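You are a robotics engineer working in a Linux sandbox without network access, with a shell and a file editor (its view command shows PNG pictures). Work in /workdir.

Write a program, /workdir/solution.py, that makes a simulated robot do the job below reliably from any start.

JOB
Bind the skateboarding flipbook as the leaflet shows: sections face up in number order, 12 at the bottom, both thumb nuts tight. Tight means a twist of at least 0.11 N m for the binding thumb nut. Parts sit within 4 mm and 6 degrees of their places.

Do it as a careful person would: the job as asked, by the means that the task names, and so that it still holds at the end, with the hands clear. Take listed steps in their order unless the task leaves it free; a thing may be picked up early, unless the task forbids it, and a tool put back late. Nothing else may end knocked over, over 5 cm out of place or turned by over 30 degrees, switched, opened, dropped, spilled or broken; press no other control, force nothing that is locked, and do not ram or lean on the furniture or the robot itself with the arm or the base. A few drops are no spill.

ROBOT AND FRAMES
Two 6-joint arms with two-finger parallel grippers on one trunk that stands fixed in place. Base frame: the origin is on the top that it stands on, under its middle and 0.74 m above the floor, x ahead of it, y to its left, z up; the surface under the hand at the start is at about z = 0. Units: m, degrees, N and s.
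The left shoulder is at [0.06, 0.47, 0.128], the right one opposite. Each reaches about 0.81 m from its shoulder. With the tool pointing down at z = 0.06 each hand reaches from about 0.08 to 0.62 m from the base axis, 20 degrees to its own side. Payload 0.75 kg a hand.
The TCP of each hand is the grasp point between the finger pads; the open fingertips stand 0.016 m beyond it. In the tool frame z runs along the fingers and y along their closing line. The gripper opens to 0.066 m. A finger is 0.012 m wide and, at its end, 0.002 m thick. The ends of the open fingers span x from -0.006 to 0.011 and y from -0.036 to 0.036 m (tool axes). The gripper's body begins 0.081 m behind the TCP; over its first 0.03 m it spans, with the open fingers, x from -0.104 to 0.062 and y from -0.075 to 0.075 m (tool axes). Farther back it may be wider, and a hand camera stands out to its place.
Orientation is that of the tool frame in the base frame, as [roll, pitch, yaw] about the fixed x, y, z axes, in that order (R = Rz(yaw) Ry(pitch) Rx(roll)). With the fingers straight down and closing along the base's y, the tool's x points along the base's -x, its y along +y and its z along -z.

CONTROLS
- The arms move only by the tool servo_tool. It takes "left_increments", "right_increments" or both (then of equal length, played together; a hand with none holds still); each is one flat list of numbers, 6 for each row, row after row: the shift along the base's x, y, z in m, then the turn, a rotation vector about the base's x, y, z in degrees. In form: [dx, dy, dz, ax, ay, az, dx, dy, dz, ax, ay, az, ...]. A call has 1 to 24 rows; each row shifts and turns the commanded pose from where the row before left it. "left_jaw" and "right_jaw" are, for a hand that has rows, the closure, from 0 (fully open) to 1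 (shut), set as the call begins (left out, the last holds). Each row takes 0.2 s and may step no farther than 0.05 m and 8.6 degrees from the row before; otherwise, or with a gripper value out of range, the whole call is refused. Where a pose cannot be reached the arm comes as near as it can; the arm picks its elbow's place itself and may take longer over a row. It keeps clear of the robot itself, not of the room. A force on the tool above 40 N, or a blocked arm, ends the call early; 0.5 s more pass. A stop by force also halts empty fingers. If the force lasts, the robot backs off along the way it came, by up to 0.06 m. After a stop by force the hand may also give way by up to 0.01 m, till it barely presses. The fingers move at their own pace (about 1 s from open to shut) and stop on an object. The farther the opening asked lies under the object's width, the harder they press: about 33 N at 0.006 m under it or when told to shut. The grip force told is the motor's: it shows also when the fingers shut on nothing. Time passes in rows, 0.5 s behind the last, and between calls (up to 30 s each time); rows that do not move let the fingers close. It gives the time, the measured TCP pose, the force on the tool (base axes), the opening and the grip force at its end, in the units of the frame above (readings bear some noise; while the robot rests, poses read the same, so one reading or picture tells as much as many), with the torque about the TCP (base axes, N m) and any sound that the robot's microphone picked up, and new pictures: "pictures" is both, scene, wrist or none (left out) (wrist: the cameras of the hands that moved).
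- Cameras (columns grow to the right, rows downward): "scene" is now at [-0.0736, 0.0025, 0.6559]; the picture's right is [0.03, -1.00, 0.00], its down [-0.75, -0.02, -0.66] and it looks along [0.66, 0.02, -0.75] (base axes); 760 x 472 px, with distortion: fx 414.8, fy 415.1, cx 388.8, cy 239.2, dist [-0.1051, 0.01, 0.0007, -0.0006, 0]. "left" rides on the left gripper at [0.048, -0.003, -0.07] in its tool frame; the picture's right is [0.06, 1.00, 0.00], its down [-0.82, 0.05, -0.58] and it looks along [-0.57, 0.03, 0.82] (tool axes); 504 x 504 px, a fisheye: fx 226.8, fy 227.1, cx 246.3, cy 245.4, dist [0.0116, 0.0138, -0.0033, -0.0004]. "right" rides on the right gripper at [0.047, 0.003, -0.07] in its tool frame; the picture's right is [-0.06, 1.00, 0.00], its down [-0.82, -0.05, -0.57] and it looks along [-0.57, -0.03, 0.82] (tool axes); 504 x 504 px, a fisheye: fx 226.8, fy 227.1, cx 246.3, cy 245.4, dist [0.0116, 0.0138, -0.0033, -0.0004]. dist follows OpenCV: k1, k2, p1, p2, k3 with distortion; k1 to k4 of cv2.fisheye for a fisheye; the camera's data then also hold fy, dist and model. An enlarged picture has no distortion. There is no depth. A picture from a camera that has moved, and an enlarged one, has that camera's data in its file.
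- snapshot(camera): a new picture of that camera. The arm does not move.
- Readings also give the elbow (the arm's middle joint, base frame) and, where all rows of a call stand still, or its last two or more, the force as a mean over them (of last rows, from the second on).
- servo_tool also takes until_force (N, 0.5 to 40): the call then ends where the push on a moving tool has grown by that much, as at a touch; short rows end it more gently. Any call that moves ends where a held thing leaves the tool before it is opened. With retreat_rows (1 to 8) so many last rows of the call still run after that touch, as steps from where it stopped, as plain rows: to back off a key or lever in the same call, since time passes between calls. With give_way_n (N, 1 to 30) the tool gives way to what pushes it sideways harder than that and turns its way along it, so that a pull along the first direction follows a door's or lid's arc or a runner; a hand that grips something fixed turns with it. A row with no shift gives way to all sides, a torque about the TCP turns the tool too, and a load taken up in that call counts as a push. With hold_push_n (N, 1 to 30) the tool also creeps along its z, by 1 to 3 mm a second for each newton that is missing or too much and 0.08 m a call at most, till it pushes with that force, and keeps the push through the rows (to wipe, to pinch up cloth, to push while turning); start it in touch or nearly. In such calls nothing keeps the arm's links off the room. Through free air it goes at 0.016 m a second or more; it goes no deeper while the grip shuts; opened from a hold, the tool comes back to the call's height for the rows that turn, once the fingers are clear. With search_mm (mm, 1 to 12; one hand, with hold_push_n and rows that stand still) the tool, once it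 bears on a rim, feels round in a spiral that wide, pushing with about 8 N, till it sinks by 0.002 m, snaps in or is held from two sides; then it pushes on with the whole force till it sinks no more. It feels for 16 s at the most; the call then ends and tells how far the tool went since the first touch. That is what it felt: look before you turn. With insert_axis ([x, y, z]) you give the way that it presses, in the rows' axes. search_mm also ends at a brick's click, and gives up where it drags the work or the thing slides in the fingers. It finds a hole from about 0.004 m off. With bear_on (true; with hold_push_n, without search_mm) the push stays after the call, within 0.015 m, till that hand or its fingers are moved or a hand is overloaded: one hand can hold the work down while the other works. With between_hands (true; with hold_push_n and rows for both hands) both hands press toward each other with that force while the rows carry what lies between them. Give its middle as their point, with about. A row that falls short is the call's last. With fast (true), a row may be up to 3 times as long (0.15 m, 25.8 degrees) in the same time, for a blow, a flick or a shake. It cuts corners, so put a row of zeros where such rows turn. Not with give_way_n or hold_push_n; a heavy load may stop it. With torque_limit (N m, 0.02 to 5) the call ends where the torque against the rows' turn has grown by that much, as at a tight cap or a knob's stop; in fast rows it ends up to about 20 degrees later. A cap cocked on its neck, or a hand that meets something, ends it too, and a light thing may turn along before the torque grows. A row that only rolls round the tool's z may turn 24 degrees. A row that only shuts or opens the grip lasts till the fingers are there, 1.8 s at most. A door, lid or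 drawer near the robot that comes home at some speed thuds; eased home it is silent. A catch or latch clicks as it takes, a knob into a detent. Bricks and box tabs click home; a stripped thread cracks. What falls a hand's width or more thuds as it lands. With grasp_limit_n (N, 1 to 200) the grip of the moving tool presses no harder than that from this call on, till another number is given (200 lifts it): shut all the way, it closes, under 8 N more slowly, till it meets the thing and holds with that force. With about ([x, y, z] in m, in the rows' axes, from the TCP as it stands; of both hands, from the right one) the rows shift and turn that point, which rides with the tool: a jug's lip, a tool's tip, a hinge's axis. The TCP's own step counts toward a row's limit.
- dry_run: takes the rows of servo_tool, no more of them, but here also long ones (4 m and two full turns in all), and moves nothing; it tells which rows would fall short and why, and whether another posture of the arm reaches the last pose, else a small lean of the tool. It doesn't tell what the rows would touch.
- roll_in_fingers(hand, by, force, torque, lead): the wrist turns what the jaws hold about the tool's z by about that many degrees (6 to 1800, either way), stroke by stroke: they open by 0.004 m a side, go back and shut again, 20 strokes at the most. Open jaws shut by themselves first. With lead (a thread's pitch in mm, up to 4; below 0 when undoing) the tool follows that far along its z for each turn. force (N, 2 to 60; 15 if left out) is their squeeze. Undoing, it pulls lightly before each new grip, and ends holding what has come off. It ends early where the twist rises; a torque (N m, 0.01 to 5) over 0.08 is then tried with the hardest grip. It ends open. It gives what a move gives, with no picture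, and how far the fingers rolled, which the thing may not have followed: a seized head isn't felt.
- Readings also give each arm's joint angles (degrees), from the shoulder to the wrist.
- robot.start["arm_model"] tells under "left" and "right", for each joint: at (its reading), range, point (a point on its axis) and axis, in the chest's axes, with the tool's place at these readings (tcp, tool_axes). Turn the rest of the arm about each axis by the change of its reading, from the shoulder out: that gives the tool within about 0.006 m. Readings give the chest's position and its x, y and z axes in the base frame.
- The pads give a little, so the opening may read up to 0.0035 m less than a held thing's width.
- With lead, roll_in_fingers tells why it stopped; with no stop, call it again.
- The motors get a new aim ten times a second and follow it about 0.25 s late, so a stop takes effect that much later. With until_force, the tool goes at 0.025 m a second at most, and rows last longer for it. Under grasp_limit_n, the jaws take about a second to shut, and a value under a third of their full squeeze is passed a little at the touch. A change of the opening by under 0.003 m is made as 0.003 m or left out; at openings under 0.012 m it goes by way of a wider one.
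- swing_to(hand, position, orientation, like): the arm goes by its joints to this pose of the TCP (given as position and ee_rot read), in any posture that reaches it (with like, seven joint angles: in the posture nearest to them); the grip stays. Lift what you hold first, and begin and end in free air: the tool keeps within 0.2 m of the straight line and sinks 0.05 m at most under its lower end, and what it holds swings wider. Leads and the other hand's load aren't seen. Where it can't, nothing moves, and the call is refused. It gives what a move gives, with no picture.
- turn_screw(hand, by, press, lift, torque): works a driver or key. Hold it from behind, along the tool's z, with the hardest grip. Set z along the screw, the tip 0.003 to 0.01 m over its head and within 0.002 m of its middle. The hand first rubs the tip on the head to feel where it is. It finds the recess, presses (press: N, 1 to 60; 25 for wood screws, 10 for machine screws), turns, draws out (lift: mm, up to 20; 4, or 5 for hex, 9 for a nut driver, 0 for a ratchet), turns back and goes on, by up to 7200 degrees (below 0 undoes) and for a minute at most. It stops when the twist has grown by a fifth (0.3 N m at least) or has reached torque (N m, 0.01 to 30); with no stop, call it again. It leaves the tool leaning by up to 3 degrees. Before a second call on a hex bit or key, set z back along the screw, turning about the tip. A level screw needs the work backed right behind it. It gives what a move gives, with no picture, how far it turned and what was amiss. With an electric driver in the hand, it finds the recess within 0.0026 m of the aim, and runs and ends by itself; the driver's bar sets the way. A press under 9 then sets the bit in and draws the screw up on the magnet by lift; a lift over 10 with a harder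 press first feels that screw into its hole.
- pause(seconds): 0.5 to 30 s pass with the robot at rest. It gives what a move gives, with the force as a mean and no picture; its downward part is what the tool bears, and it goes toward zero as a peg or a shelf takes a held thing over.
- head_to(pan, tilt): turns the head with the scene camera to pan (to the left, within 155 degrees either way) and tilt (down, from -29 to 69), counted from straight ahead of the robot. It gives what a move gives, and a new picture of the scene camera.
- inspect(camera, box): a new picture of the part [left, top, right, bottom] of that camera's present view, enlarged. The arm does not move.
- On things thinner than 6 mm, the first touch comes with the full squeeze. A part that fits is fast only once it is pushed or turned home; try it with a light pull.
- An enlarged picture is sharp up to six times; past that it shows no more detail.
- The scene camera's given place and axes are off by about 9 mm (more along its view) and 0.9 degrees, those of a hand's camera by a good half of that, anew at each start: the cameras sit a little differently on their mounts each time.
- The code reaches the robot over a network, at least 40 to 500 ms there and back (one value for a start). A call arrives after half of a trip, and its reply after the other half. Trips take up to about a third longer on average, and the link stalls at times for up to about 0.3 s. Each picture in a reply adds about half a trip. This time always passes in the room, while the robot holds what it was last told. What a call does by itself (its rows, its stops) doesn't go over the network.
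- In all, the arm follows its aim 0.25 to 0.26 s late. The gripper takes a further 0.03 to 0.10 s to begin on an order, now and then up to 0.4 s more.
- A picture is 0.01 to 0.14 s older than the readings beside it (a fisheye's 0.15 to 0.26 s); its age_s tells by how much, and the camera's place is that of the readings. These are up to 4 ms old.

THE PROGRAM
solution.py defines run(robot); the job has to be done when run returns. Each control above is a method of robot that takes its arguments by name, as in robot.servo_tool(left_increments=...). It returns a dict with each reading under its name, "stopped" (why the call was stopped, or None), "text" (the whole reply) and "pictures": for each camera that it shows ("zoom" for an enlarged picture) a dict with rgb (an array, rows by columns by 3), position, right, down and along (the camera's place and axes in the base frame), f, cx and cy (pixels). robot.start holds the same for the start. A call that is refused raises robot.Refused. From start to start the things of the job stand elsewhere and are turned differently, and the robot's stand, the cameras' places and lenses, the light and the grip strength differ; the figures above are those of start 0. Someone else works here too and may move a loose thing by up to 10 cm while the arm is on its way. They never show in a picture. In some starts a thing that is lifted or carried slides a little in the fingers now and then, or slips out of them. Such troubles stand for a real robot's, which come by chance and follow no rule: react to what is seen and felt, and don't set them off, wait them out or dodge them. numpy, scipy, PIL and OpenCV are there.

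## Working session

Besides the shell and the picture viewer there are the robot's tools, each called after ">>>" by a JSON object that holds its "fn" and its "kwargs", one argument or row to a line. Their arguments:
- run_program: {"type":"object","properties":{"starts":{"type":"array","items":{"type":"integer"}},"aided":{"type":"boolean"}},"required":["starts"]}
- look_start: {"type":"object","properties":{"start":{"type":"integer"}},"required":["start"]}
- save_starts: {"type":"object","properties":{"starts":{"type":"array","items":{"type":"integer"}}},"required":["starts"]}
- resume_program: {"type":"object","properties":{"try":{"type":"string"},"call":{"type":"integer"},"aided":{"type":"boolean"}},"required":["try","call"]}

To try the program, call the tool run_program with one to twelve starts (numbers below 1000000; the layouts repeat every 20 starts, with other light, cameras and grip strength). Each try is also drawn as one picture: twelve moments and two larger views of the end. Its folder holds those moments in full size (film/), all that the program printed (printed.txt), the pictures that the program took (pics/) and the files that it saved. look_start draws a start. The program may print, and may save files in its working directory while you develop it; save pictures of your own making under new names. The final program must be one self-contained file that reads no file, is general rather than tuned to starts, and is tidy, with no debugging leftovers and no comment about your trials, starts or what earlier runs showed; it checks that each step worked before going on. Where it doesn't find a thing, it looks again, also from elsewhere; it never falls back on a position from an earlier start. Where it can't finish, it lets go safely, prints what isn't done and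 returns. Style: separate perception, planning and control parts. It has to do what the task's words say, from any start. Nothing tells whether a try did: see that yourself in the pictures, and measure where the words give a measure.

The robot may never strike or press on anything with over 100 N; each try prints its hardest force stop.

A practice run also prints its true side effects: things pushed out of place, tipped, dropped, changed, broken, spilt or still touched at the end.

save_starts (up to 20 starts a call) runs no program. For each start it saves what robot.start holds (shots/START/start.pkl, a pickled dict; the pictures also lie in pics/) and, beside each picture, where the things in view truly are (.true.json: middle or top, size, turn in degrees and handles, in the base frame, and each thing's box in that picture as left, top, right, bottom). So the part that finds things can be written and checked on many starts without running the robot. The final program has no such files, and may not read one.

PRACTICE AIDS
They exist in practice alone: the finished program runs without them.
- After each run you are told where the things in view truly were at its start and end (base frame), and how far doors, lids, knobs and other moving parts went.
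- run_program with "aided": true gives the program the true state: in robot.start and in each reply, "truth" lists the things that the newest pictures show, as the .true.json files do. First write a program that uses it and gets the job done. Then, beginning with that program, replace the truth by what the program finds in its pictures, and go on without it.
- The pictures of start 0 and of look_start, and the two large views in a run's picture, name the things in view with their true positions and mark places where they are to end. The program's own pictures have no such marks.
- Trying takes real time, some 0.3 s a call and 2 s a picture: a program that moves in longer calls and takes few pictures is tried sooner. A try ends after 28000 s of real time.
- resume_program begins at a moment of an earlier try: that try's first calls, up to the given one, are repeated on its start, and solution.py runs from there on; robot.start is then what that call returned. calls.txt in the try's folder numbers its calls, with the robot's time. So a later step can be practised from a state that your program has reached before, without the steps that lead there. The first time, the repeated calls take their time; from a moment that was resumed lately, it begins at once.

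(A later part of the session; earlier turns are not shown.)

```bash
cd /workdir; cat src/a_geometry.py src/b_kinematics.py src/c_control.py
```

```text
"""Binds the flipbook: sections 12 to 1, front cover and spine bar over the posts, then both thumb nuts."""
from itertools import product

import cv2
import numpy as np
from scipy.ndimage import map_coordinates
from scipy.optimize import least_squares, linear_sum_assignment, nnls
from scipy.spatial.transform import Rotation

MM = 0.001
X, Y, Z = np.eye(3)


class Unfinished(Exception):
    """The job can't be carried on."""


class Slipped(Exception):
    """What a hand held has left its fingers."""


# ---------------------------------------------------------------- geometry

def turn(vector):
    """Rotation matrix of a rotation vector in degrees."""
    return cv2.Rodrigues(np.radians(np.asarray(vector, float)))[0]


def turn_vector(matrix):
    return Rotation.from_matrix(matrix).as_rotvec(degrees=True)


def unit(v):
    return v / (np.linalg.norm(v, axis=-1, keepdims=True) + 1e-12)


def grid(xs, ys, zs):
    return np.stack(np.meshgrid(xs, ys, zs), -1).reshape(-1, 3).astype(float)


def around(reach, step):
    return np.arange(-(reach // step), reach // step + 1) * step


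def aside(shift):
    """The level length of a shift."""
    return np.linalg.norm(np.asarray(shift)[..., :2], axis=-1)


class Pose:
    """A rigid frame: origin p and axes R (columns)."""

    def __init__(self, p=(0, 0, 0), R=np.eye(3)):
        self.p, self.R = np.array(p, float), np.array(R, float)

    def __matmul__(self, other):
        return Pose(self.p + self.R @ other.p, self.R @ other.R)

    def inverse(self):
        return Pose(-self.p @ self.R, self.R.T)

    def outer(self, points):
        return np.asarray(points) @ self.R.T + self.p

    def inner(self, points):
        return (np.asarray(points) - self.p) @ self.R

    def moved(self, shift, vector=(0, 0, 0)):
        """Shifted, and turned about its own origin, along the outer axes."""
        return Pose(self.p + shift, turn(vector) @ self.R)

    def to(self, other):
        """The shift and the rotation vector that lead to the other pose."""
        return np.r_[other.p - self.p, turn_vector(other.R @ self.R.T)]

    @property
    def yaw(self):
        return np.degrees(np.arctan2(self.R[1, 0], self.R[0, 0]))

    @property
    def tilt(self):
        return np.degrees(np.arccos(min(self.R[2, 2], 1)))


def level(p, yaw=0.0):
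    return Pose(p, turn(Z * yaw))


class Camera:
    """A picture with its lens model and its pose (x right, y down, z along)."""

    def __init__(self, picture, pose=None):
        self.rgb = np.asarray(picture["rgb"], np.float32)
        u, _, vt = np.linalg.svd(np.array([picture[k] for k in ("right", "down", "along")], float).T)
        self.given = Pose(picture["position"], u @ vt)
        self.pose = pose or self.given
        self.model = picture.get("model")
        self.dist = np.array(picture.get("dist", np.zeros(5)), float)
        self.f = np.array([picture["f"], picture.get("fy", picture["f"])], float)
        self.c = np.array([picture["cx"], picture["cy"]], float) - (0.5 if self.model else 0.0)

    def project(self, points, pose=None):
        local = (pose or self.pose).inner(points)
        if self.model == "fisheye":
            radius = np.hypot(local[..., 0], local[..., 1]) + 1e-12
            angle = np.arctan2(radius, local[..., 2])
            bent = angle * np.polyval(np.r_[self.dist[::-1], 1], angle ** 2)
            flat = local[..., :2] * (bent / radius)[..., None]
        else:
            flat = local[..., :2] / np.maximum(local[..., 2:], 1e-6)
            if self.model:
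                k1, k2, p1, p2, k3 = self.dist
                x, y = flat[..., 0], flat[..., 1]
                r2 = np.minimum(x * x + y * y, 2.0)
                gain = 1 + r2 * (k1 + r2 * (k2 + r2 * k3))
                flat = np.stack([x * gain + 2 * p1 * x * y + p2 * (r2 + 2 * x * x),
                                 y * gain + p1 * (r2 + 2 * y * y) + 2 * p2 * x * y], -1)
        return flat * self.f + self.c

    def rays(self, pixels):
        pixels = np.asarray(pixels, float)
        matrix = np.array([[self.f[0], 0, self.c[0]], [0, self.f[1], self.c[1]], [0, 0, 1]])
        undistort = cv2.fisheye.undistortPoints if self.model == "fisheye" else cv2.undistortPoints
        flat = undistort(pixels.reshape(-1, 1, 2), matrix, self.dist).reshape(pixels.shape)
        return unit(np.concatenate([flat, np.ones_like(flat[..., :1])], -1)) @ self.pose.R.T

    def on_plane(self, pixels, z):
        rays = self.rays(pixels)
        return self.pose.p + rays * ((z - self.pose.p[2]) / rays[..., 2])[..., None]

    def sees(self, pixels, margin=3):
        size = np.array(self.rgb.shape[1::-1])
        inside = ((pixels > margin) & (pixels < size - 1 - margin)).all(-1)
        if self.model == "fisheye":
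            inside &= np.linalg.norm(pixels - self.c, axis=-1) < 1.06 * self.f[0]
        return inside

    def colours(self, pixels):
        flat = np.asarray(pixels, float).reshape(-1, 2).T[::-1]
        channels = [map_coordinates(self.rgb[..., k], flat, order=1) for k in range(3)]
        return np.stack(channels, -1).reshape(np.shape(pixels)[:-1] + (3,))

    def flatten(self, pose, xs, ys):
        """The plane z = 0 of a pose as a picture: rows follow xs, columns follow ys."""
        grid = np.stack(np.broadcast_arrays(xs[:, None], ys[None], 0.0), -1)
        pixels = self.project(pose.outer(grid))
        seen = self.sees(pixels, 0)
        pixels = pixels.astype(np.float32)
        return cv2.remap(self.rgb, pixels[..., 0], pixels[..., 1], cv2.INTER_LINEAR) * seen[..., None], seen


# ---------------------------------------------------------------- kinematics

JOINT_LOW = np.array([-175, -104, 2, -175, -105, -175.0])
JOINT_HIGH = np.array([175, 70, 178, 175, 126, 175.0])
UPPER_ARM, FOREARM, HAND = np.array([0.05955, 0, 0.3]), 0.3, 0.2
LONGEST_REACH = 0.598


def about(axis, degrees):
    c, s = np.cos(np.radians(degrees)), np.sin(np.radians(degrees))
    if axis == "y":
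        return np.array([[c, 0, s], [0, 1, 0], [-s, 0, c]])
    return np.array([[c, -s, 0], [s, c, 0], [0, 0, 1]])


class Chain:
    """The joints of one arm. With errors of zero it gives the robot's own readings."""

    def __init__(self, side, errors=np.zeros(11)):
        self.side, self.errors = side, np.array(errors, float)
        self.sign = 1 if side == "right" else -1
        self.offsets = self.errors[:6]
        self.shoulder = np.array([0.06, -0.47 * self.sign, 0.128]) + self.errors[6:9] * MM
        self.stand = turn([*self.errors[9:11], 0])

    def frames(self, q):
        q, s = q + self.offsets, self.sign
        swung = self.stand @ about("z", s * q[0])
        upper = swung @ about("y", q[1])
        fore = upper @ about("y", q[2])
        rolled = fore @ about("z", s * q[3])
        bent = rolled @ about("y", q[4])
        elbow = self.shoulder + upper @ UPPER_ARM
        wrist = elbow + fore[:, 2] * FOREARM
        tool = Pose(wrist + bent[:, 2] * HAND, bent @ about("z", s * q[5]))
        axes = np.array([s * swung[:, 2], swung[:, 1], upper[:, 1], s * fore[:, 2], rolled[:, 1], s * bent[:, 2]])
        return tool, axes, np.array([self.shoulder, self.shoulder, elbow, wrist, wrist, wrist])

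    def tool(self, q):
        return self.frames(q)[0]

    def jacobian(self, q):
        tool, axes, points = self.frames(q)
        return np.vstack([np.radians(np.cross(axes, tool.p - points).T), axes.T])

    def reach(self, pose):
        return np.linalg.norm(pose.p - pose.R[:, 2] * HAND - self.shoulder)

    def joints(self, pose):
        """The elbow-up joint angles for a tool pose; out of reach, the arm points at it."""
        s = self.sign
        wrist = self.stand.T @ (pose.p - pose.R[:, 2] * HAND - self.shoulder)
        span, upper = min(np.linalg.norm(wrist), LONGEST_REACH + 4 * MM), np.linalg.norm(UPPER_ARM)
        crook = np.degrees(np.arctan2(UPPER_ARM[0], UPPER_ARM[2]))
        swing = np.degrees(np.arctan2(wrist[1], wrist[0]))
        at_shoulder, at_elbow = np.degrees(np.arccos(np.clip(
            [(upper ** 2 + span ** 2 - FOREARM ** 2) / (2 * upper * span),
             (span ** 2 - upper ** 2 - FOREARM ** 2) / (2 * upper * FOREARM)], -1, 1)))
        lift = np.degrees(np.arctan2(np.hypot(*wrist[:2]), wrist[2])) - at_shoulder - crook
        bend = at_elbow + crook
        rest = (self.stand @ about("z", swing) @ about("y", lift + bend)).T @ pose.R
        roll, pitch, spin = Rotation.from_matrix(rest).as_euler("ZYZ", degrees=True)
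        return np.array([s * swing, lift, bend, s * roll, pitch, s * spin]) - self.offsets

    def margin(self, pose):
        """Degrees left to the nearest joint limit; below zero the pose is out of reach."""
        q = self.joints(pose)
        return min((q - JOINT_LOW).min(), (JOINT_HIGH - q).min(), (LONGEST_REACH - self.reach(pose)) / MM)


# ---------------------------------------------------------------- control

FRICTION = np.array([0.15, 1.0, 0.3, 0.2, 0.3, 0.2])  # degrees by which a joint trails its aim
SAG = np.array([0, -0.7, -0.65, 0, 0.2, 0])  # degrees by which the aim has to lead against gravity
RUN_UP = np.array([1.0, 3.5, 2.0, 1.5, -2.5, 1.5])  # joint travel of an approach from above
RUN_UP_PROFILE = (0.6, 1, 0.5, 0.15, 0, 0)
ONWARD = np.sign(RUN_UP)
STOP_SHORT = np.array([0.35, 0.9, 0.8, 0.4, -1.2, 0.6])
CARE = np.array([0.15 * MM, 0.15 * MM, 0.6 * MM, 0.6, 0.4, 0.3])  # misses that count alike
SHOULDER, SPIN = np.eye(6)[[1, 5]]
TIPS = Pose(np.array([3.5, 0, 14.3]) * MM)
FULL_OPENING = 66 * MM


def near(miss, within):
    return aside(miss) < within and abs(miss[2]) < 2.5 * within and np.abs(miss[3:5]).max() < 1.5 and abs(miss[5]) < 0.8


class Hand:
    """One arm with its gripper and camera. Poses are true ones, by the calibrated chain."""

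    def __init__(self, robot, side):
        self.robot, self.side = robot, side
        self.nominal, self.chain = Chain(side), Chain(side)
        self.take(robot.start)
        self.aim, self.aim_known = self.q + SAG, False
        self.sags = [(self.q, SAG)]
        self.lens = self.told_mount = self.mount = None
        self.held = self.held_width = None  # the pose in the tool frame of what it carries

    def take(self, reply):
        self.reply = reply
        angles = reply[self.side + "_ee_rot"]
        self.reading = Pose(reply[self.side + "_position"], Rotation.from_euler("xyz", angles, degrees=True).as_matrix())
        self.q = self.nominal.joints(self.reading)
        self.opening = reply[self.side + "_grip_width"]
        return reply

    @property
    def pose(self):
        return self.chain.tool(self.q)

    @property
    def load(self):
        return self.pose @ self.held

    def play(self, aims, opening=None, **options):
        """Runs through joint aims, one row each. Returns whether it was stopped on the way."""
        rows, last = [], self.nominal.tool(self.aim)
        for aim in aims:
            pose = self.nominal.tool(aim)
            step = last.to(pose)
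            parts = int(max(np.linalg.norm(step[:3]) / 0.048, np.linalg.norm(step[3:]) / 8.4)) + 1
            rows += [step / parts] * parts
            last = pose
        if opening is not None:
            options[self.side + "_jaw"] = float(np.clip(1 - opening / FULL_OPENING, 0, 1))
            self.held_width = None
        plant(self, aims)  # dev
        for first in range(0, len(rows), 24):
            options[self.side + "_increments"] = np.ravel(rows[first:first + 24]).tolist()
            if self.take(self.robot.servo_tool(**options))["stopped"]:
                break
        self.aim = np.array(aims[-1])
        plant(self, None)  # dev
        halted = bool(self.reply["stopped"]) or np.abs(self.aim - self.q).max() > 7
        if halted:
            log("HALT", self.side, self.aim - self.q)
            self.aim, self.aim_known = self.q + self.sag(self.q), False
        if self.held_width and self.opening < self.held_width - 4 * MM:
            self.held_width = None
            raise Slipped
        return halted

    def regain_aim(self):
        """Sets the robot's commanded pose outright, where it isn't known. Only for free air."""
        if self.aim_known:
            return
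        aim = np.clip(self.q + self.sag(self.q), JOINT_LOW + 1, JOINT_HIGH - 1)
        told = self.nominal.tool(aim)
        angles = Rotation.from_matrix(told.R).as_euler("xyz", degrees=True)
        try:
            self.take(self.robot.swing_to(hand=self.side, position=told.p.tolist(), orientation=angles.tolist(),
                                          like=np.insert(aim, 2, 0).tolist()))
            self.aim, self.aim_known = aim, not self.reply["stopped"]
        except self.robot.Refused:
            log("REFUSED")
            self.aim_known = False

    def hold(self, rows=1, opening=None, **options):
        return self.play([self.aim] * rows, opening, **options)

    def sag(self, q):
        """How far the aim has to lead a joint against gravity, from the nearest known posture."""
        return min(reversed(self.sags), key=lambda known: np.abs(known[0] - q)[:3].sum())[1]

    def line(self, start, pose, step):
        """Joint angles along the straight tool path from given joint angles to a pose."""
        first = self.chain.tool(start)
        way = first.to(pose)
        spin = self.chain.joints(pose)[5] - start[5]
        count = int(max(np.linalg.norm(way[:3]), np.linalg.norm(way[3:]) / 180, abs(spin) / 180) / step) + 1
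        return [np.r_[self.chain.joints(first.moved(*np.split(way * share, 2)))[:5], start[5] + spin * share]
                for share in np.arange(1, count + 1) / count]

    def travel(self, *poses, step=0.04, rest=1, **options):
        """Moves through free air along straight lines, good to a few millimetres."""
        path = [self.q]
        for pose in poses:
            path += self.line(path[-1], pose, step)
        leads = FRICTION * np.clip(np.diff(path, axis=0) / 0.3, -1, 1)
        aims = [q + self.sag(q) + lead for q, lead in zip(path, [0.7 * leads[0], *leads])]
        return self.play(aims + aims[-1:] * rest, **options)

    def can_reach(self, poses):
        """Whether the robot would let the tool go through these poses, with its run-up and its lead."""
        aims = [self.chain.joints(pose) + SAG + share * RUN_UP for pose in poses for share in (-1, 0.6)]
        told = [self.nominal.tool(q) for q in [self.aim] + aims]
        rows = np.ravel([a.to(b) for a, b in zip(told, told[1:])]).tolist()
        return "fall short" not in self.robot.dry_run(**{self.side + "_increments": rows})["text"]

    def approach(self, pose):
        """Backs off upward and comes back to just short of the pose, each joint from its usual side."""
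        goal = self.chain.joints(pose) - STOP_SHORT
        aim = goal + self.sag(goal) + FRICTION * ONWARD
        stopped = self.play([aim - RUN_UP * share for share in RUN_UP_PROFILE])
        self.sags.append((self.q, self.aim - self.q - FRICTION * ONWARD))
        return stopped

    def miss(self, pose):
        """What is left to go to a tool pose: shift of the finger tips, and turn."""
        return (self.pose @ TIPS).to(pose @ TIPS)

    def onward_step(self, pose):
        """The joint step toward a pose that reverses no joint, and what it leaves to go."""
        jacobian = self.chain.jacobian(self.q)
        jacobian[:3] += np.radians(np.cross(jacobian[3:].T, self.pose.R @ TIPS.p)).T
        miss = self.miss(pose)
        size = nnls(jacobian * ONWARD / CARE[:, None], miss / CARE)[0]
        return size * ONWARD, miss - jacobian @ (size * ONWARD)

    def creep(self, pose, share=1.0, **options):
        """Goes on toward a near pose without crossing any joint's friction band."""
        step = self.onward_step(pose)[0] * share
        count = int(np.linalg.norm(self.miss(pose)[:3]) / (3 * MM)) + 1
        return self.play([self.aim + step * min(k / count, 1) for k in range(1, count + 2)], **options)

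    def sink(self, pose, push=5 * MM, **options):
        """Creeps down to a pose; where something bears the tool, it leads by at most so much."""
        lead = 0.0
        for _ in range(5):
            gap = -self.miss(pose)[2]
            if gap < 0.6 * MM or lead > push or self.creep(pose, **options):
                break
            lead = max(0.0, lead - self.miss(pose)[2])
        return -self.miss(pose)[2]

    def settle(self, pose, within=0.5 * MM):
        """Brings the finger tips to rest on a pose, from above and ready to go on down."""
        for _ in range(4):
            if self.approach(pose):
                return False
            for step in range(7):
                miss, left = self.miss(pose), self.onward_step(pose)[1]
                if near(miss, within):
                    return True
                if not near(left, within * 0.8):
                    break
                if self.creep(pose, 0.85):
                    return False
        return near(self.miss(pose), 2 * within)

    def close_in(self, over, goal, within, push=5 * MM):
        """Settles over a goal and, if that is well aimed, sinks to it. Returns how far it stays above."""
        for _ in range(2):
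            if self.settle(over, within) or aside(self.miss(over)) < 2.5 * within:
                return self.sink(goal, push)
        return np.inf

    def spin(self, degrees):
        """Turns the last joint alone, clockwise as seen from behind the tool."""
        count = int(abs(degrees) / 8.3) + 1
        return self.play([self.aim + SPIN * self.chain.sign * degrees * k / count for k in range(1, count + 1)])

    @property
    def twist(self):
        """The torque read against such a turn."""
        return -self.reading.R[:, 2] @ self.reply[self.side + "_ft_torque"]

    def camera(self, picture):
        camera = Camera(picture)
        camera.q = self.nominal.joints(camera.given @ self.told_mount.inverse())
        camera.tool = self.chain.tool(camera.q)
        camera.pose = camera.tool @ self.mount
        camera.opening = self.opening
        return camera

    def look(self):
        if self.told_mount is None:
            self.hold(2, pictures="wrist")
            picture = self.reply["pictures"][self.side]
            self.lens = Camera(picture)
            self.told_mount = self.mount = self.reading.inverse() @ self.lens.given
            return self.camera(picture)
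        return self.camera(self.robot.snapshot(camera=self.side)["pictures"][self.side])

    def look_closely(self, point, half=120):
        """An enlarged picture round a point, of twice so many of the camera's pixels across."""
        middle = np.clip(self.lens.project(point, self.pose @ self.mount), half, len(self.lens.rgb) - half)
        reply = self.robot.inspect(camera=self.side, box=np.r_[middle - half, middle + half].tolist())
        return self.camera(reply["pictures"]["zoom"])
```

```bash
cd /workdir; cat src/d_edges.py src/f_close.py
```

```text
# ---------------------------------------------------------------- perception: outlines

FINGER_TIP = np.array([[8.6, 0.1, 14.6], [-1.5, -0.2, 13.9]]) * MM  # its corners, y from the pad's plane
FINGER_BACK, FINGER_FRONT = np.array([0.34, 1, -1.93]), np.array([-0.368, 0.104, -1])
HOLE_PITCH, HOLE_RADIUS, PART_WIDTH = 37 * MM, 3 * MM, 56 * MM
HOLES = np.array([-X, X]) * HOLE_PITCH / 2


def circle_edges(centre, radius, angles):
    normals = np.stack([np.cos(angles), np.sin(angles), 0 * angles], -1)
    return np.stack([centre + normals * radius, np.cross(Z, normals), normals], 1)


def arc(way, first, last, count):
    """Angles in radians, between so many degrees from a direction."""
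    return np.arctan2(way[1], way[0]) + np.radians(np.linspace(first, last, count))


class Shape:
    """A flat part. Its frame lies on its top face between the holes, y toward the spine."""

    def __init__(self, length, thickness, spine, grip_depth, colour, tint):
        self.length, self.thickness, self.spine, self.grip_depth = np.array([length, thickness, spine, grip_depth]) * MM
        self.colour = colour
        self.tint = np.array(tint, float)  # the colour channel mix in which it outshines the mat
        self.middle = Y * (self.spine - self.length / 2)

    def outline(self, eye, step=3 * MM):
        """Points, tangents and outward normals of the silhouette seen from a point of its frame."""
        edges = []
        for normal in (X, -X, Y, -Y):
            half, extent = (PART_WIDTH / 2, self.length / 2)[::1 if normal[0] else -1]
            centre, tangent = self.middle + normal * half, np.cross(Z, normal)
            if (eye - centre) @ normal > 0:
                centre = centre - Z * self.thickness
            for along in np.linspace(2 * MM - extent, extent - 2 * MM, int(2 * extent / step) + 2):
                edges.append([centre + tangent * along, tangent, normal])
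        return np.array(edges)

    def corners(self, border=0.0):
        return self.middle + np.array([X + Y, X - Y, -X - Y, Y - X]) * (np.array([PART_WIDTH, self.length, 0]) / 2 + border)

    def turned_round(self, pose):
        return pose @ level(2 * self.middle, 180)

    def rims(self, eye):
        """The same for the silhouettes of the two holes."""
        edges = np.vstack([circle_edges(hole, HOLE_RADIUS, np.linspace(0, 2 * np.pi, 16, endpoint=False)) for hole in HOLES])
        edges[:, 2] *= -1
        edges[((eye - edges[:, 0]) * edges[:, 2]).sum(1) > 0, 0, 2] -= self.thickness
        return edges


SECTION = Shape(104, 2.5, 10, 6.5, "white", (1, 0, 0))
COVER = Shape(104, 2, 10, 5.5, "brown", (1.3, -1.3, 0))
BAR = Shape(18, 4, 9, 5, "black", (1, -1.5, 0.5))


def finger_corners(opening, sign):
    flip = np.array([1, sign, 1])
    near, far = (FINGER_TIP + Y * opening / 2) * flip
    return near, far, FINGER_BACK * flip, FINGER_FRONT * flip


def finger_outline(opening):
    edges = []
    for sign in (-1, 1):
        near, far, back, front = finger_corners(opening, sign)
        for start, way, length, normal in ((near, back, 22, Z), (near, far - near, 9, -sign * Y), (far, front, 22, -sign * Y)):
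            first = 4 if way is back else 1
            edges += [[start + unit(way) * s * MM, unit(way), normal] for s in np.linspace(first, length, 14)]
    return np.array(edges)


def hidden_by_gripper(camera, points, margin=0.015):
    """Which points a hand's camera sees behind its fingers or the gripper's body."""
    if not hasattr(camera, "tool"):
        return np.zeros(np.shape(points)[:-1], bool)
    eye = camera.tool.inner(camera.pose.p)
    rays = unit(camera.tool.inner(points) - eye)
    hidden = rays[..., 2] < 0.3
    for sign in (-1, 1):
        near, far, back, front = finger_corners(camera.opening, sign)
        inside = near + (unit(back) + unit(front)) * 10 * MM - eye
        planes = unit(np.cross([near - eye, near - eye, far - eye], [back, far - near, front]))
        planes *= np.sign(planes @ inside)[:, None]
        hidden |= (rays @ planes.T > -margin).all(-1)
    return hidden


def find_steps(camera, pixels, normals, tint, reach):
    """Where, along each outward normal, the tinted picture falls most steeply, and by how much."""
    along = np.arange(-reach - 1, reach + 1.01, 0.25)
    profiles = camera.colours(pixels[:, None] + normals[:, None] * along[None, :, None])
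    falls, logs = profiles[:, :-8] - profiles[:, 8:], np.log(profiles + 20)
    ratios = logs[:, :-8] - logs[:, 8:]
    if tint is None:
        falls, ratios = np.linalg.norm(falls, axis=-1) / 1.5, np.linalg.norm(ratios, axis=-1)
    else:
        falls, ratios = falls @ tint, ratios @ tint
    along = along[4:-4]
    falls = falls * (np.abs(along - along[ratios.argmax(1)][:, None]) < 2)
    height = falls.max(1)
    weight = np.clip(falls - 0.5 * height[:, None], 0, None)
    return (weight * along).sum(1) / (weight.sum(1) + 1e-9), height


def fit_outline(camera, pose, edges, tint, spread, reaches, least=15, masked=True, halo=0.0, within=1.0):
    """Moves a pose, within a prior spread (mm, degrees; its own axes), till its edges lie on the picture's.

    All edges may seem shifted outward alike, by about halo pixels.
    Returns the pose and the share of the visible edge points that agree with it."""
    start, spread, x = pose, np.array(spread, float), np.zeros(7)
    agreed = 0.0
    for reach in reaches:
        points = pose.outer(edges[:, 0])
        pixels = camera.project(points)
        tangents = unit(camera.project(pose.outer(edges[:, 0] + edges[:, 1] * 0.2 * MM)) - pixels)
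        normals = tangents[:, ::-1] * [1, -1]
        outward = camera.project(pose.outer(edges[:, 0] + edges[:, 2] * 0.2 * MM)) - pixels
        normals *= np.sign((normals * outward).sum(1))[:, None]
        seen = camera.sees(pixels, reach + 2)
        if masked:
            seen &= ~hidden_by_gripper(camera, points)
        offsets, heights = find_steps(camera, pixels, normals, tint, reach)
        use = seen & (heights > least)
        if use.sum() < 10:
            return pose, 0.0
        found = (pixels + normals * offsets[:, None])[use]
        scale = max(0.4 * within, reach / 6)

        def moved(x):
            return start @ Pose(x[:3] * spread[:3] * MM, turn(x[3:6] * spread[3:]))

        def misses(x):
            return ((camera.project(moved(x).outer(edges[use, 0])) - found) * normals[use]).sum(1) + x[6] * halo

        def cost(x):
            miss = misses(x) / scale
            return np.r_[np.sign(miss) * np.sqrt(np.log1p(miss ** 2)), x]

        x = least_squares(cost, x, diff_step=None, max_nfev=25, xtol=1e-4, ftol=1e-4).x
        pose = moved(x)
        agreed = (np.abs(misses(x)) < within).sum() / seen.sum()
    return pose, agreed


def search_outline(camera, pose, edges, turns, shifts, gap=0.5 * MM):
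    """Among these turns and shifts of a pose, the one whose edges meet the most contrast."""
    logs = np.log(cv2.GaussianBlur(camera.rgb, (0, 0), 1.0) + 20)
    best = (-1, pose)
    for vector in turns:
        turned = pose @ Pose(R=turn(vector))
        sides = [turned.outer(edges[:, 0] + edges[:, 2] * side) + (shifts @ pose.R.T)[:, None] for side in (-gap, gap)]
        inner, outer = (np.float32(camera.project(points)) for points in sides)
        inside, outside = (cv2.remap(logs, p[..., 0], p[..., 1], cv2.INTER_LINEAR, borderMode=cv2.BORDER_REPLICATE)
                           for p in (inner, outer))
        contrast = np.abs(inside - outside).max(-1)
        scores = (camera.sees(inner) * contrast / (contrast + 0.08)).mean(1)
        if scores.max() > best[0]:
            best = scores.max(), turned.moved(pose.R @ shifts[scores.argmax()])
    return best[1]


def locate_camera(camera, sections):
    """The true pose of a hand's camera from the sections on the mat, or None."""
    pivot, edges = Pose(camera.pose.p), []
    for pose in sections:
        way = camera.pose.p - pose.outer(SECTION.middle)
        if way[2] > 0.5 * np.linalg.norm(way):
            own = SECTION.outline(pose.inner(camera.pose.p), 6 * MM)
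            edges.append(np.stack([pivot.inner(pose.outer(own[:, 0])), own[:, 1] @ pose.R.T, own[:, 2] @ pose.R.T], 1))
    if len(edges) < 3:
        return None
    fitted, agreed = fit_outline(camera, pivot, np.vstack(edges), SECTION.tint, [15] * 3 + [4] * 3, (24, 16, 10, 6, 3, 3), 35)
    log("  camera", len(edges), round(agreed, 2))
    return pivot @ fitted.inverse() @ camera.pose if agreed > 0.55 else None


def locate_fingers(camera):
    """The camera's mount in the tool frame from the silhouettes of the fingers, and how well they fit."""
    edges = finger_outline(camera.opening)
    shade = np.log(cv2.GaussianBlur(camera.rgb[..., 1], (0, 0), 1.5) + 10)
    shifts = np.stack(np.meshgrid(*[np.arange(-16, 16.1, 1.0) * MM] * 3), -1).reshape(-1, 1, 3)

    def shades(step):
        pixels = camera.project(camera.tool.outer(edges[::3, 0] + edges[::3, 2] * step + shifts))
        return map_coordinates(shade, np.moveaxis(pixels, -1, 0)[::-1], order=0, mode="nearest")

    contrast = np.minimum(shades(1.2 * MM) - shades(-1.2 * MM), 0.8).mean(1)
    guess = camera.tool @ Pose(shifts[contrast.argmax(), 0])
    fitted, agreed = fit_outline(camera, guess, edges, np.array([0, -1.0, 0]), [3] * 3 + [0.6] * 3, (8, 4, 3), 12, False)
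    return fitted.inverse() @ camera.pose, agreed


def fit_arm(hand, sightings, mount):
    """Joint offsets, stand and camera mount that explain the camera's true poses."""
    spread = np.array([3] * 6 + [15] * 3 + [0.7] * 2 + [0.3] * 3 + [0.5] * 3)

    def model(x):
        x = x * spread
        return Chain(hand.side, x[:11]), TIPS.moved(x[11:14] * MM, x[14:]) @ TIPS.inverse() @ mount

    def misses(x):
        chain, mounted = model(x)
        errors = [(chain.tool(q) @ mounted).to(pose) for q, pose in sightings]
        return np.r_[np.ravel(np.array(errors) / ([0.6 * MM] * 3 + [0.15] * 3)), x]

    result = least_squares(misses, np.zeros(len(spread)), loss="soft_l1", f_scale=2.0)
    log("  arm", result.x * spread, "rms", np.sqrt(np.mean(result.fun[:-len(spread)] ** 2)))
    return model(result.x)


# ---------------------------------------------------------------- perception: close views

POST_TOP, POST_RADIUS, POST_CHAMFER = 66.7 * MM, 2.5 * MM, 1 * MM
BRASS_TINT = np.array([-0.5, 1.3, -0.8])
NUT_HEIGHT, NUT_KNURL, NUT_RADIUS, NUT_FACE, NUT_BORE = np.array([13, 10.4, 9, 8.38, 2.87]) * MM


def brassiness(rgb):
    logs = np.log(rgb + 10)
    return np.minimum(logs @ [-0.7, 1, -0.3], logs @ [0, 0.6, -0.6] - 0.15)


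def brass_spots(camera, plane, half):
    """Places and strengths of the patches that look like a post's tip, in a part of a level plane."""
    pitch = 0.25 * MM
    xs, ys = (np.arange(-h - 6 * MM, h + 6 * MM, pitch) for h in half)
    shade = cv2.morphologyEx(brassiness(camera.flatten(plane, xs, ys)[0]), cv2.MORPH_CLOSE, disc(15))  # fills the glare
    radius = np.hypot(*np.mgrid[-18:19, -18:19]) * pitch
    spot, ring = radius < 2.3 * MM, (radius > 3 * MM) & (radius < 4.5 * MM)
    response = cv2.filter2D(shade, -1, spot / spot.sum() - ring / ring.sum())
    rows, columns = np.nonzero((response == cv2.dilate(response, disc(17))) & (response > 0.05))
    return np.stack([xs[rows], ys[columns], 0 * xs[rows]], -1), response[rows, columns]


def fit_tips(camera, pose, places, spread):
    """A pose fitted by the far rims of the post tips at these places in it, or None."""
    away = places - pose.inner(camera.pose.p)
    edges = np.vstack([circle_edges(place - Z * POST_CHAMFER, POST_RADIUS, arc(way, -100, 100, 21)) for place, way in zip(places, away)])
    scale = camera.f[0] * MM / np.linalg.norm(away[0])
    pose, agreed = fit_outline(camera, pose, edges, BRASS_TINT, spread, (1.2 * scale, 0.6 * scale, 0.6 * scale), 4, halo=1.5)
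    log("  tips", round(agreed, 2))
    return pose if agreed > 0.75 else None


def find_posts(camera, guess, reach):
    """The pose midway between the posts' tips, searched within reach of a guess, or None."""
    peaks, strength = brass_spots(camera, guess, (HOLE_PITCH / 2 + reach, reach))
    apart = peaks[None] - peaks[:, None]
    paired = (np.abs(apart[..., 0] - HOLE_PITCH) < 3.5 * MM) & (np.abs(apart[..., 1]) < 5 * MM)
    if not paired.any():
        return None
    first, second = np.unravel_index((paired * np.minimum(strength[None], strength[:, None])).argmax(), paired.shape)
    way = apart[first, second]
    pose = guess @ level((peaks[first] + peaks[second]) / 2, np.degrees(np.arctan2(way[1], way[0])))
    pose.p = camera.pose.p + (pose.p - camera.pose.p) * HOLE_PITCH / np.linalg.norm(way)
    return fit_tips(camera, pose, HOLES, [2, 2, 4, 0.01, 0.01, 3])


def find_post(camera, guess, reach):
    """The tip of one post, at the height of a guess and within reach of it, or None."""
    peaks, strength = brass_spots(camera, level(guess), (reach, reach))
    strength = strength * (np.linalg.norm(peaks, axis=1) < reach)
    if not strength.any():
        return None
    pose = fit_tips(camera, level(guess + peaks[strength.argmax()]), np.zeros((1, 3)), [2, 2] + [0.01] * 4)
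    return None if pose is None else pose.p


def fit_lying(camera, pose, shape):
    """A part that lies about level near a pose, or None."""
    pose, agreed = fit_outline(camera, pose, shape.outline(pose.inner(camera.pose.p)), shape.tint,
                               [6, 6, 3, 0.1, 0.1, 3], (16, 10, 6, 3, 3), 10, halo=0.5)
    log("  lying", round(agreed, 2))
    return level(pose.p, pose.yaw) if agreed > 0.7 else None


def looks_like(camera, pose, part):
    """Whether the face in this pose has a part's colour and bears its number."""
    shape = part.shape
    face = pose.outer(shape.middle + grid(around(10, 4) * MM, around(0.3, 0.1) * shape.length, 0))
    red, _, blue = (np.median(camera.colours(camera.project(face)), 0) + 4) * mat_balance(camera.rgb + 4)
    log("  warmth", round((red - blue) / (red + blue), 2))
    if (red > 1.33 * blue) != (shape is COVER):
        return False
    if part.number is None:
        return True
    scores = np.max([read_number(camera, pose @ Pose(Y * along)) for along in around(3, 3) * MM], 0)
    log("  number", part.number, scores.argmax() + 1, round(scores[part.number - 1], 2), round(scores.max(), 2))
    return scores[part.number - 1] > max(0.5, scores.max() - 0.02)


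def lies_in_place(camera, place, part):
    """Whether a part lies on top of the stack, at its place."""
    pose, agreed = fit_outline(camera, place, part.shape.outline(place.inner(camera.pose.p)), None,
                               [1.5, 1.5, 0.5, 0.2, 0.2, 1], (6, 4, 3, 3), 8, halo=0.5, within=1.2)
    log("  in place", round(agreed, 2), aside(pose.outer(HOLES) - place.outer(HOLES)) / MM)
    return agreed > 0.7 and aside(pose.outer(HOLES) - place.outer(HOLES)).max() < 4 * MM and looks_like(camera, pose, part)


def seek_lying(camera, guess, part, heights):
    """A part that lies anyhow, tilted too, with its middle at about one of these heights near a guess, or None."""
    shape, eye = part.shape, guess.inner(camera.pose.p)
    centring = np.array([shape.middle, 0 * Z, 0 * Z])
    outline = shape.outline(eye, 5 * MM) - centring
    edges = np.vstack([outline, shape.rims(eye) - centring])
    middle, yaws, shifts = guess.outer(shape.middle), grid(0, 0, around(18, 3)), grid(*[around(18, 2)] * 2, 0) * MM
    rough, fits = [], []
    for height, pitch, roll in product(heights, around(18, 9), around(12, 12)):
        start = level([*middle[:2], height], guess.yaw) @ Pose(R=turn([pitch, roll, 0]))
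        start = search_outline(camera, start, outline[::2], yaws, shifts, 1.5 * MM)
        rough.append(fit_outline(camera, start, outline, None, [3, 3, 5, 5, 5, 3], (7, 4, 3), 8))
    for (pose, _), yaw in product(sorted(rough, key=lambda fit: -fit[1])[:30], (0, 180)):
        fits.append(fit_outline(camera, pose @ level(0 * Z, yaw), edges, None, [3, 3, 3, 3, 3, 3], (4, 3, 3), 8))
    for pose, agreed in sorted(fits, key=lambda fit: -fit[1])[:20]:
        pose = pose @ Pose(-shape.middle)
        log("  sought", round(agreed, 2), pose.outer(shape.middle) / MM, round(pose.yaw, 1), round(pose.tilt, 1))
        if agreed > (0.5 if part.number else 0.7) and looks_like(camera, pose, part):
            return pose
    return None


def fit_held(camera, held, shape, slide=8, pivot=12):
    """The pose in the tool frame of a part that may have slid (mm) and pivoted (degrees) from a guess, or None."""
    across, up = Y * np.sign(held.R[1, 0]), unit(held.R[:, 2] * [1, 0, 1])
    pose = camera.tool @ Pose(held.p * [1, 0, 1], np.c_[across, np.cross(up, across), up])
    eye = pose.inner(camera.pose.p)
    edges = np.vstack([shape.outline(eye, 4 * MM), shape.rims(eye)])
    shifts = grid([-0.4, 0.4], np.arange(-slide, slide + 0.1, 0.5), np.arange(-0.75 * slide, slide, 1.5)) * MM
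    pose = search_outline(camera, pose, edges, grid(np.arange(-pivot, pivot + 1, 3), 0, 0), shifts)
    eye = pose.inner(camera.pose.p)
    edges = np.vstack([shape.outline(eye, 2 * MM), shape.rims(eye)])
    pose, agreed = fit_outline(camera, pose, edges, None, [0.7, 0.7, 1.5, 3, 0.6, 0.8], (5, 3, 3), 5)
    log("  held", round(agreed, 2), held.to(camera.tool.inverse() @ pose) / [MM, MM, MM, 1, 1, 1])
    return camera.tool.inverse() @ pose if agreed > 0.5 else None


def fit_nut(camera, guess, reach, rise, tilt):
    """A nut's pose, at the middle of its top face, or None. It may be so far (mm, degrees) off a guess."""
    eye = guess.inner(camera.pose.p)
    pose = guess @ level(0 * Z, np.degrees(np.arctan2(eye[1], eye[0])))
    edges = np.vstack([circle_edges(0 * Z, NUT_FACE, arc(X, 95, 265, 24)),
                       circle_edges(0 * Z, NUT_BORE, arc(X, 0, 345, 24)) * [[1], [1], [-1]],
                       circle_edges(-Z * NUT_KNURL, NUT_RADIUS, arc(X, -45, 45, 10))])
    across = np.arange(-reach, reach + 0.1, 0.6)
    pose = search_outline(camera, pose, edges, grid(0, around(tilt, 5), 0), grid(across, across, around(rise, 1.5)) * MM)
    scale = camera.f[0] * MM / np.linalg.norm(pose.p - camera.pose.p)
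    spread = [1, 1, min(rise, 1.5), min(tilt, 1), min(tilt, 3), 0.01]
    pose, agreed = fit_outline(camera, pose, edges, None, spread, (0.8 * scale, 0.5 * scale, 0.5 * scale), 5, False, within=0.25 * scale)
    log("  nut", round(agreed, 2), pose.p / MM, pose.R[:2, 2] * 57, camera.tool.inner(pose.p) / MM)
    return pose if agreed > 0.65 else None
```

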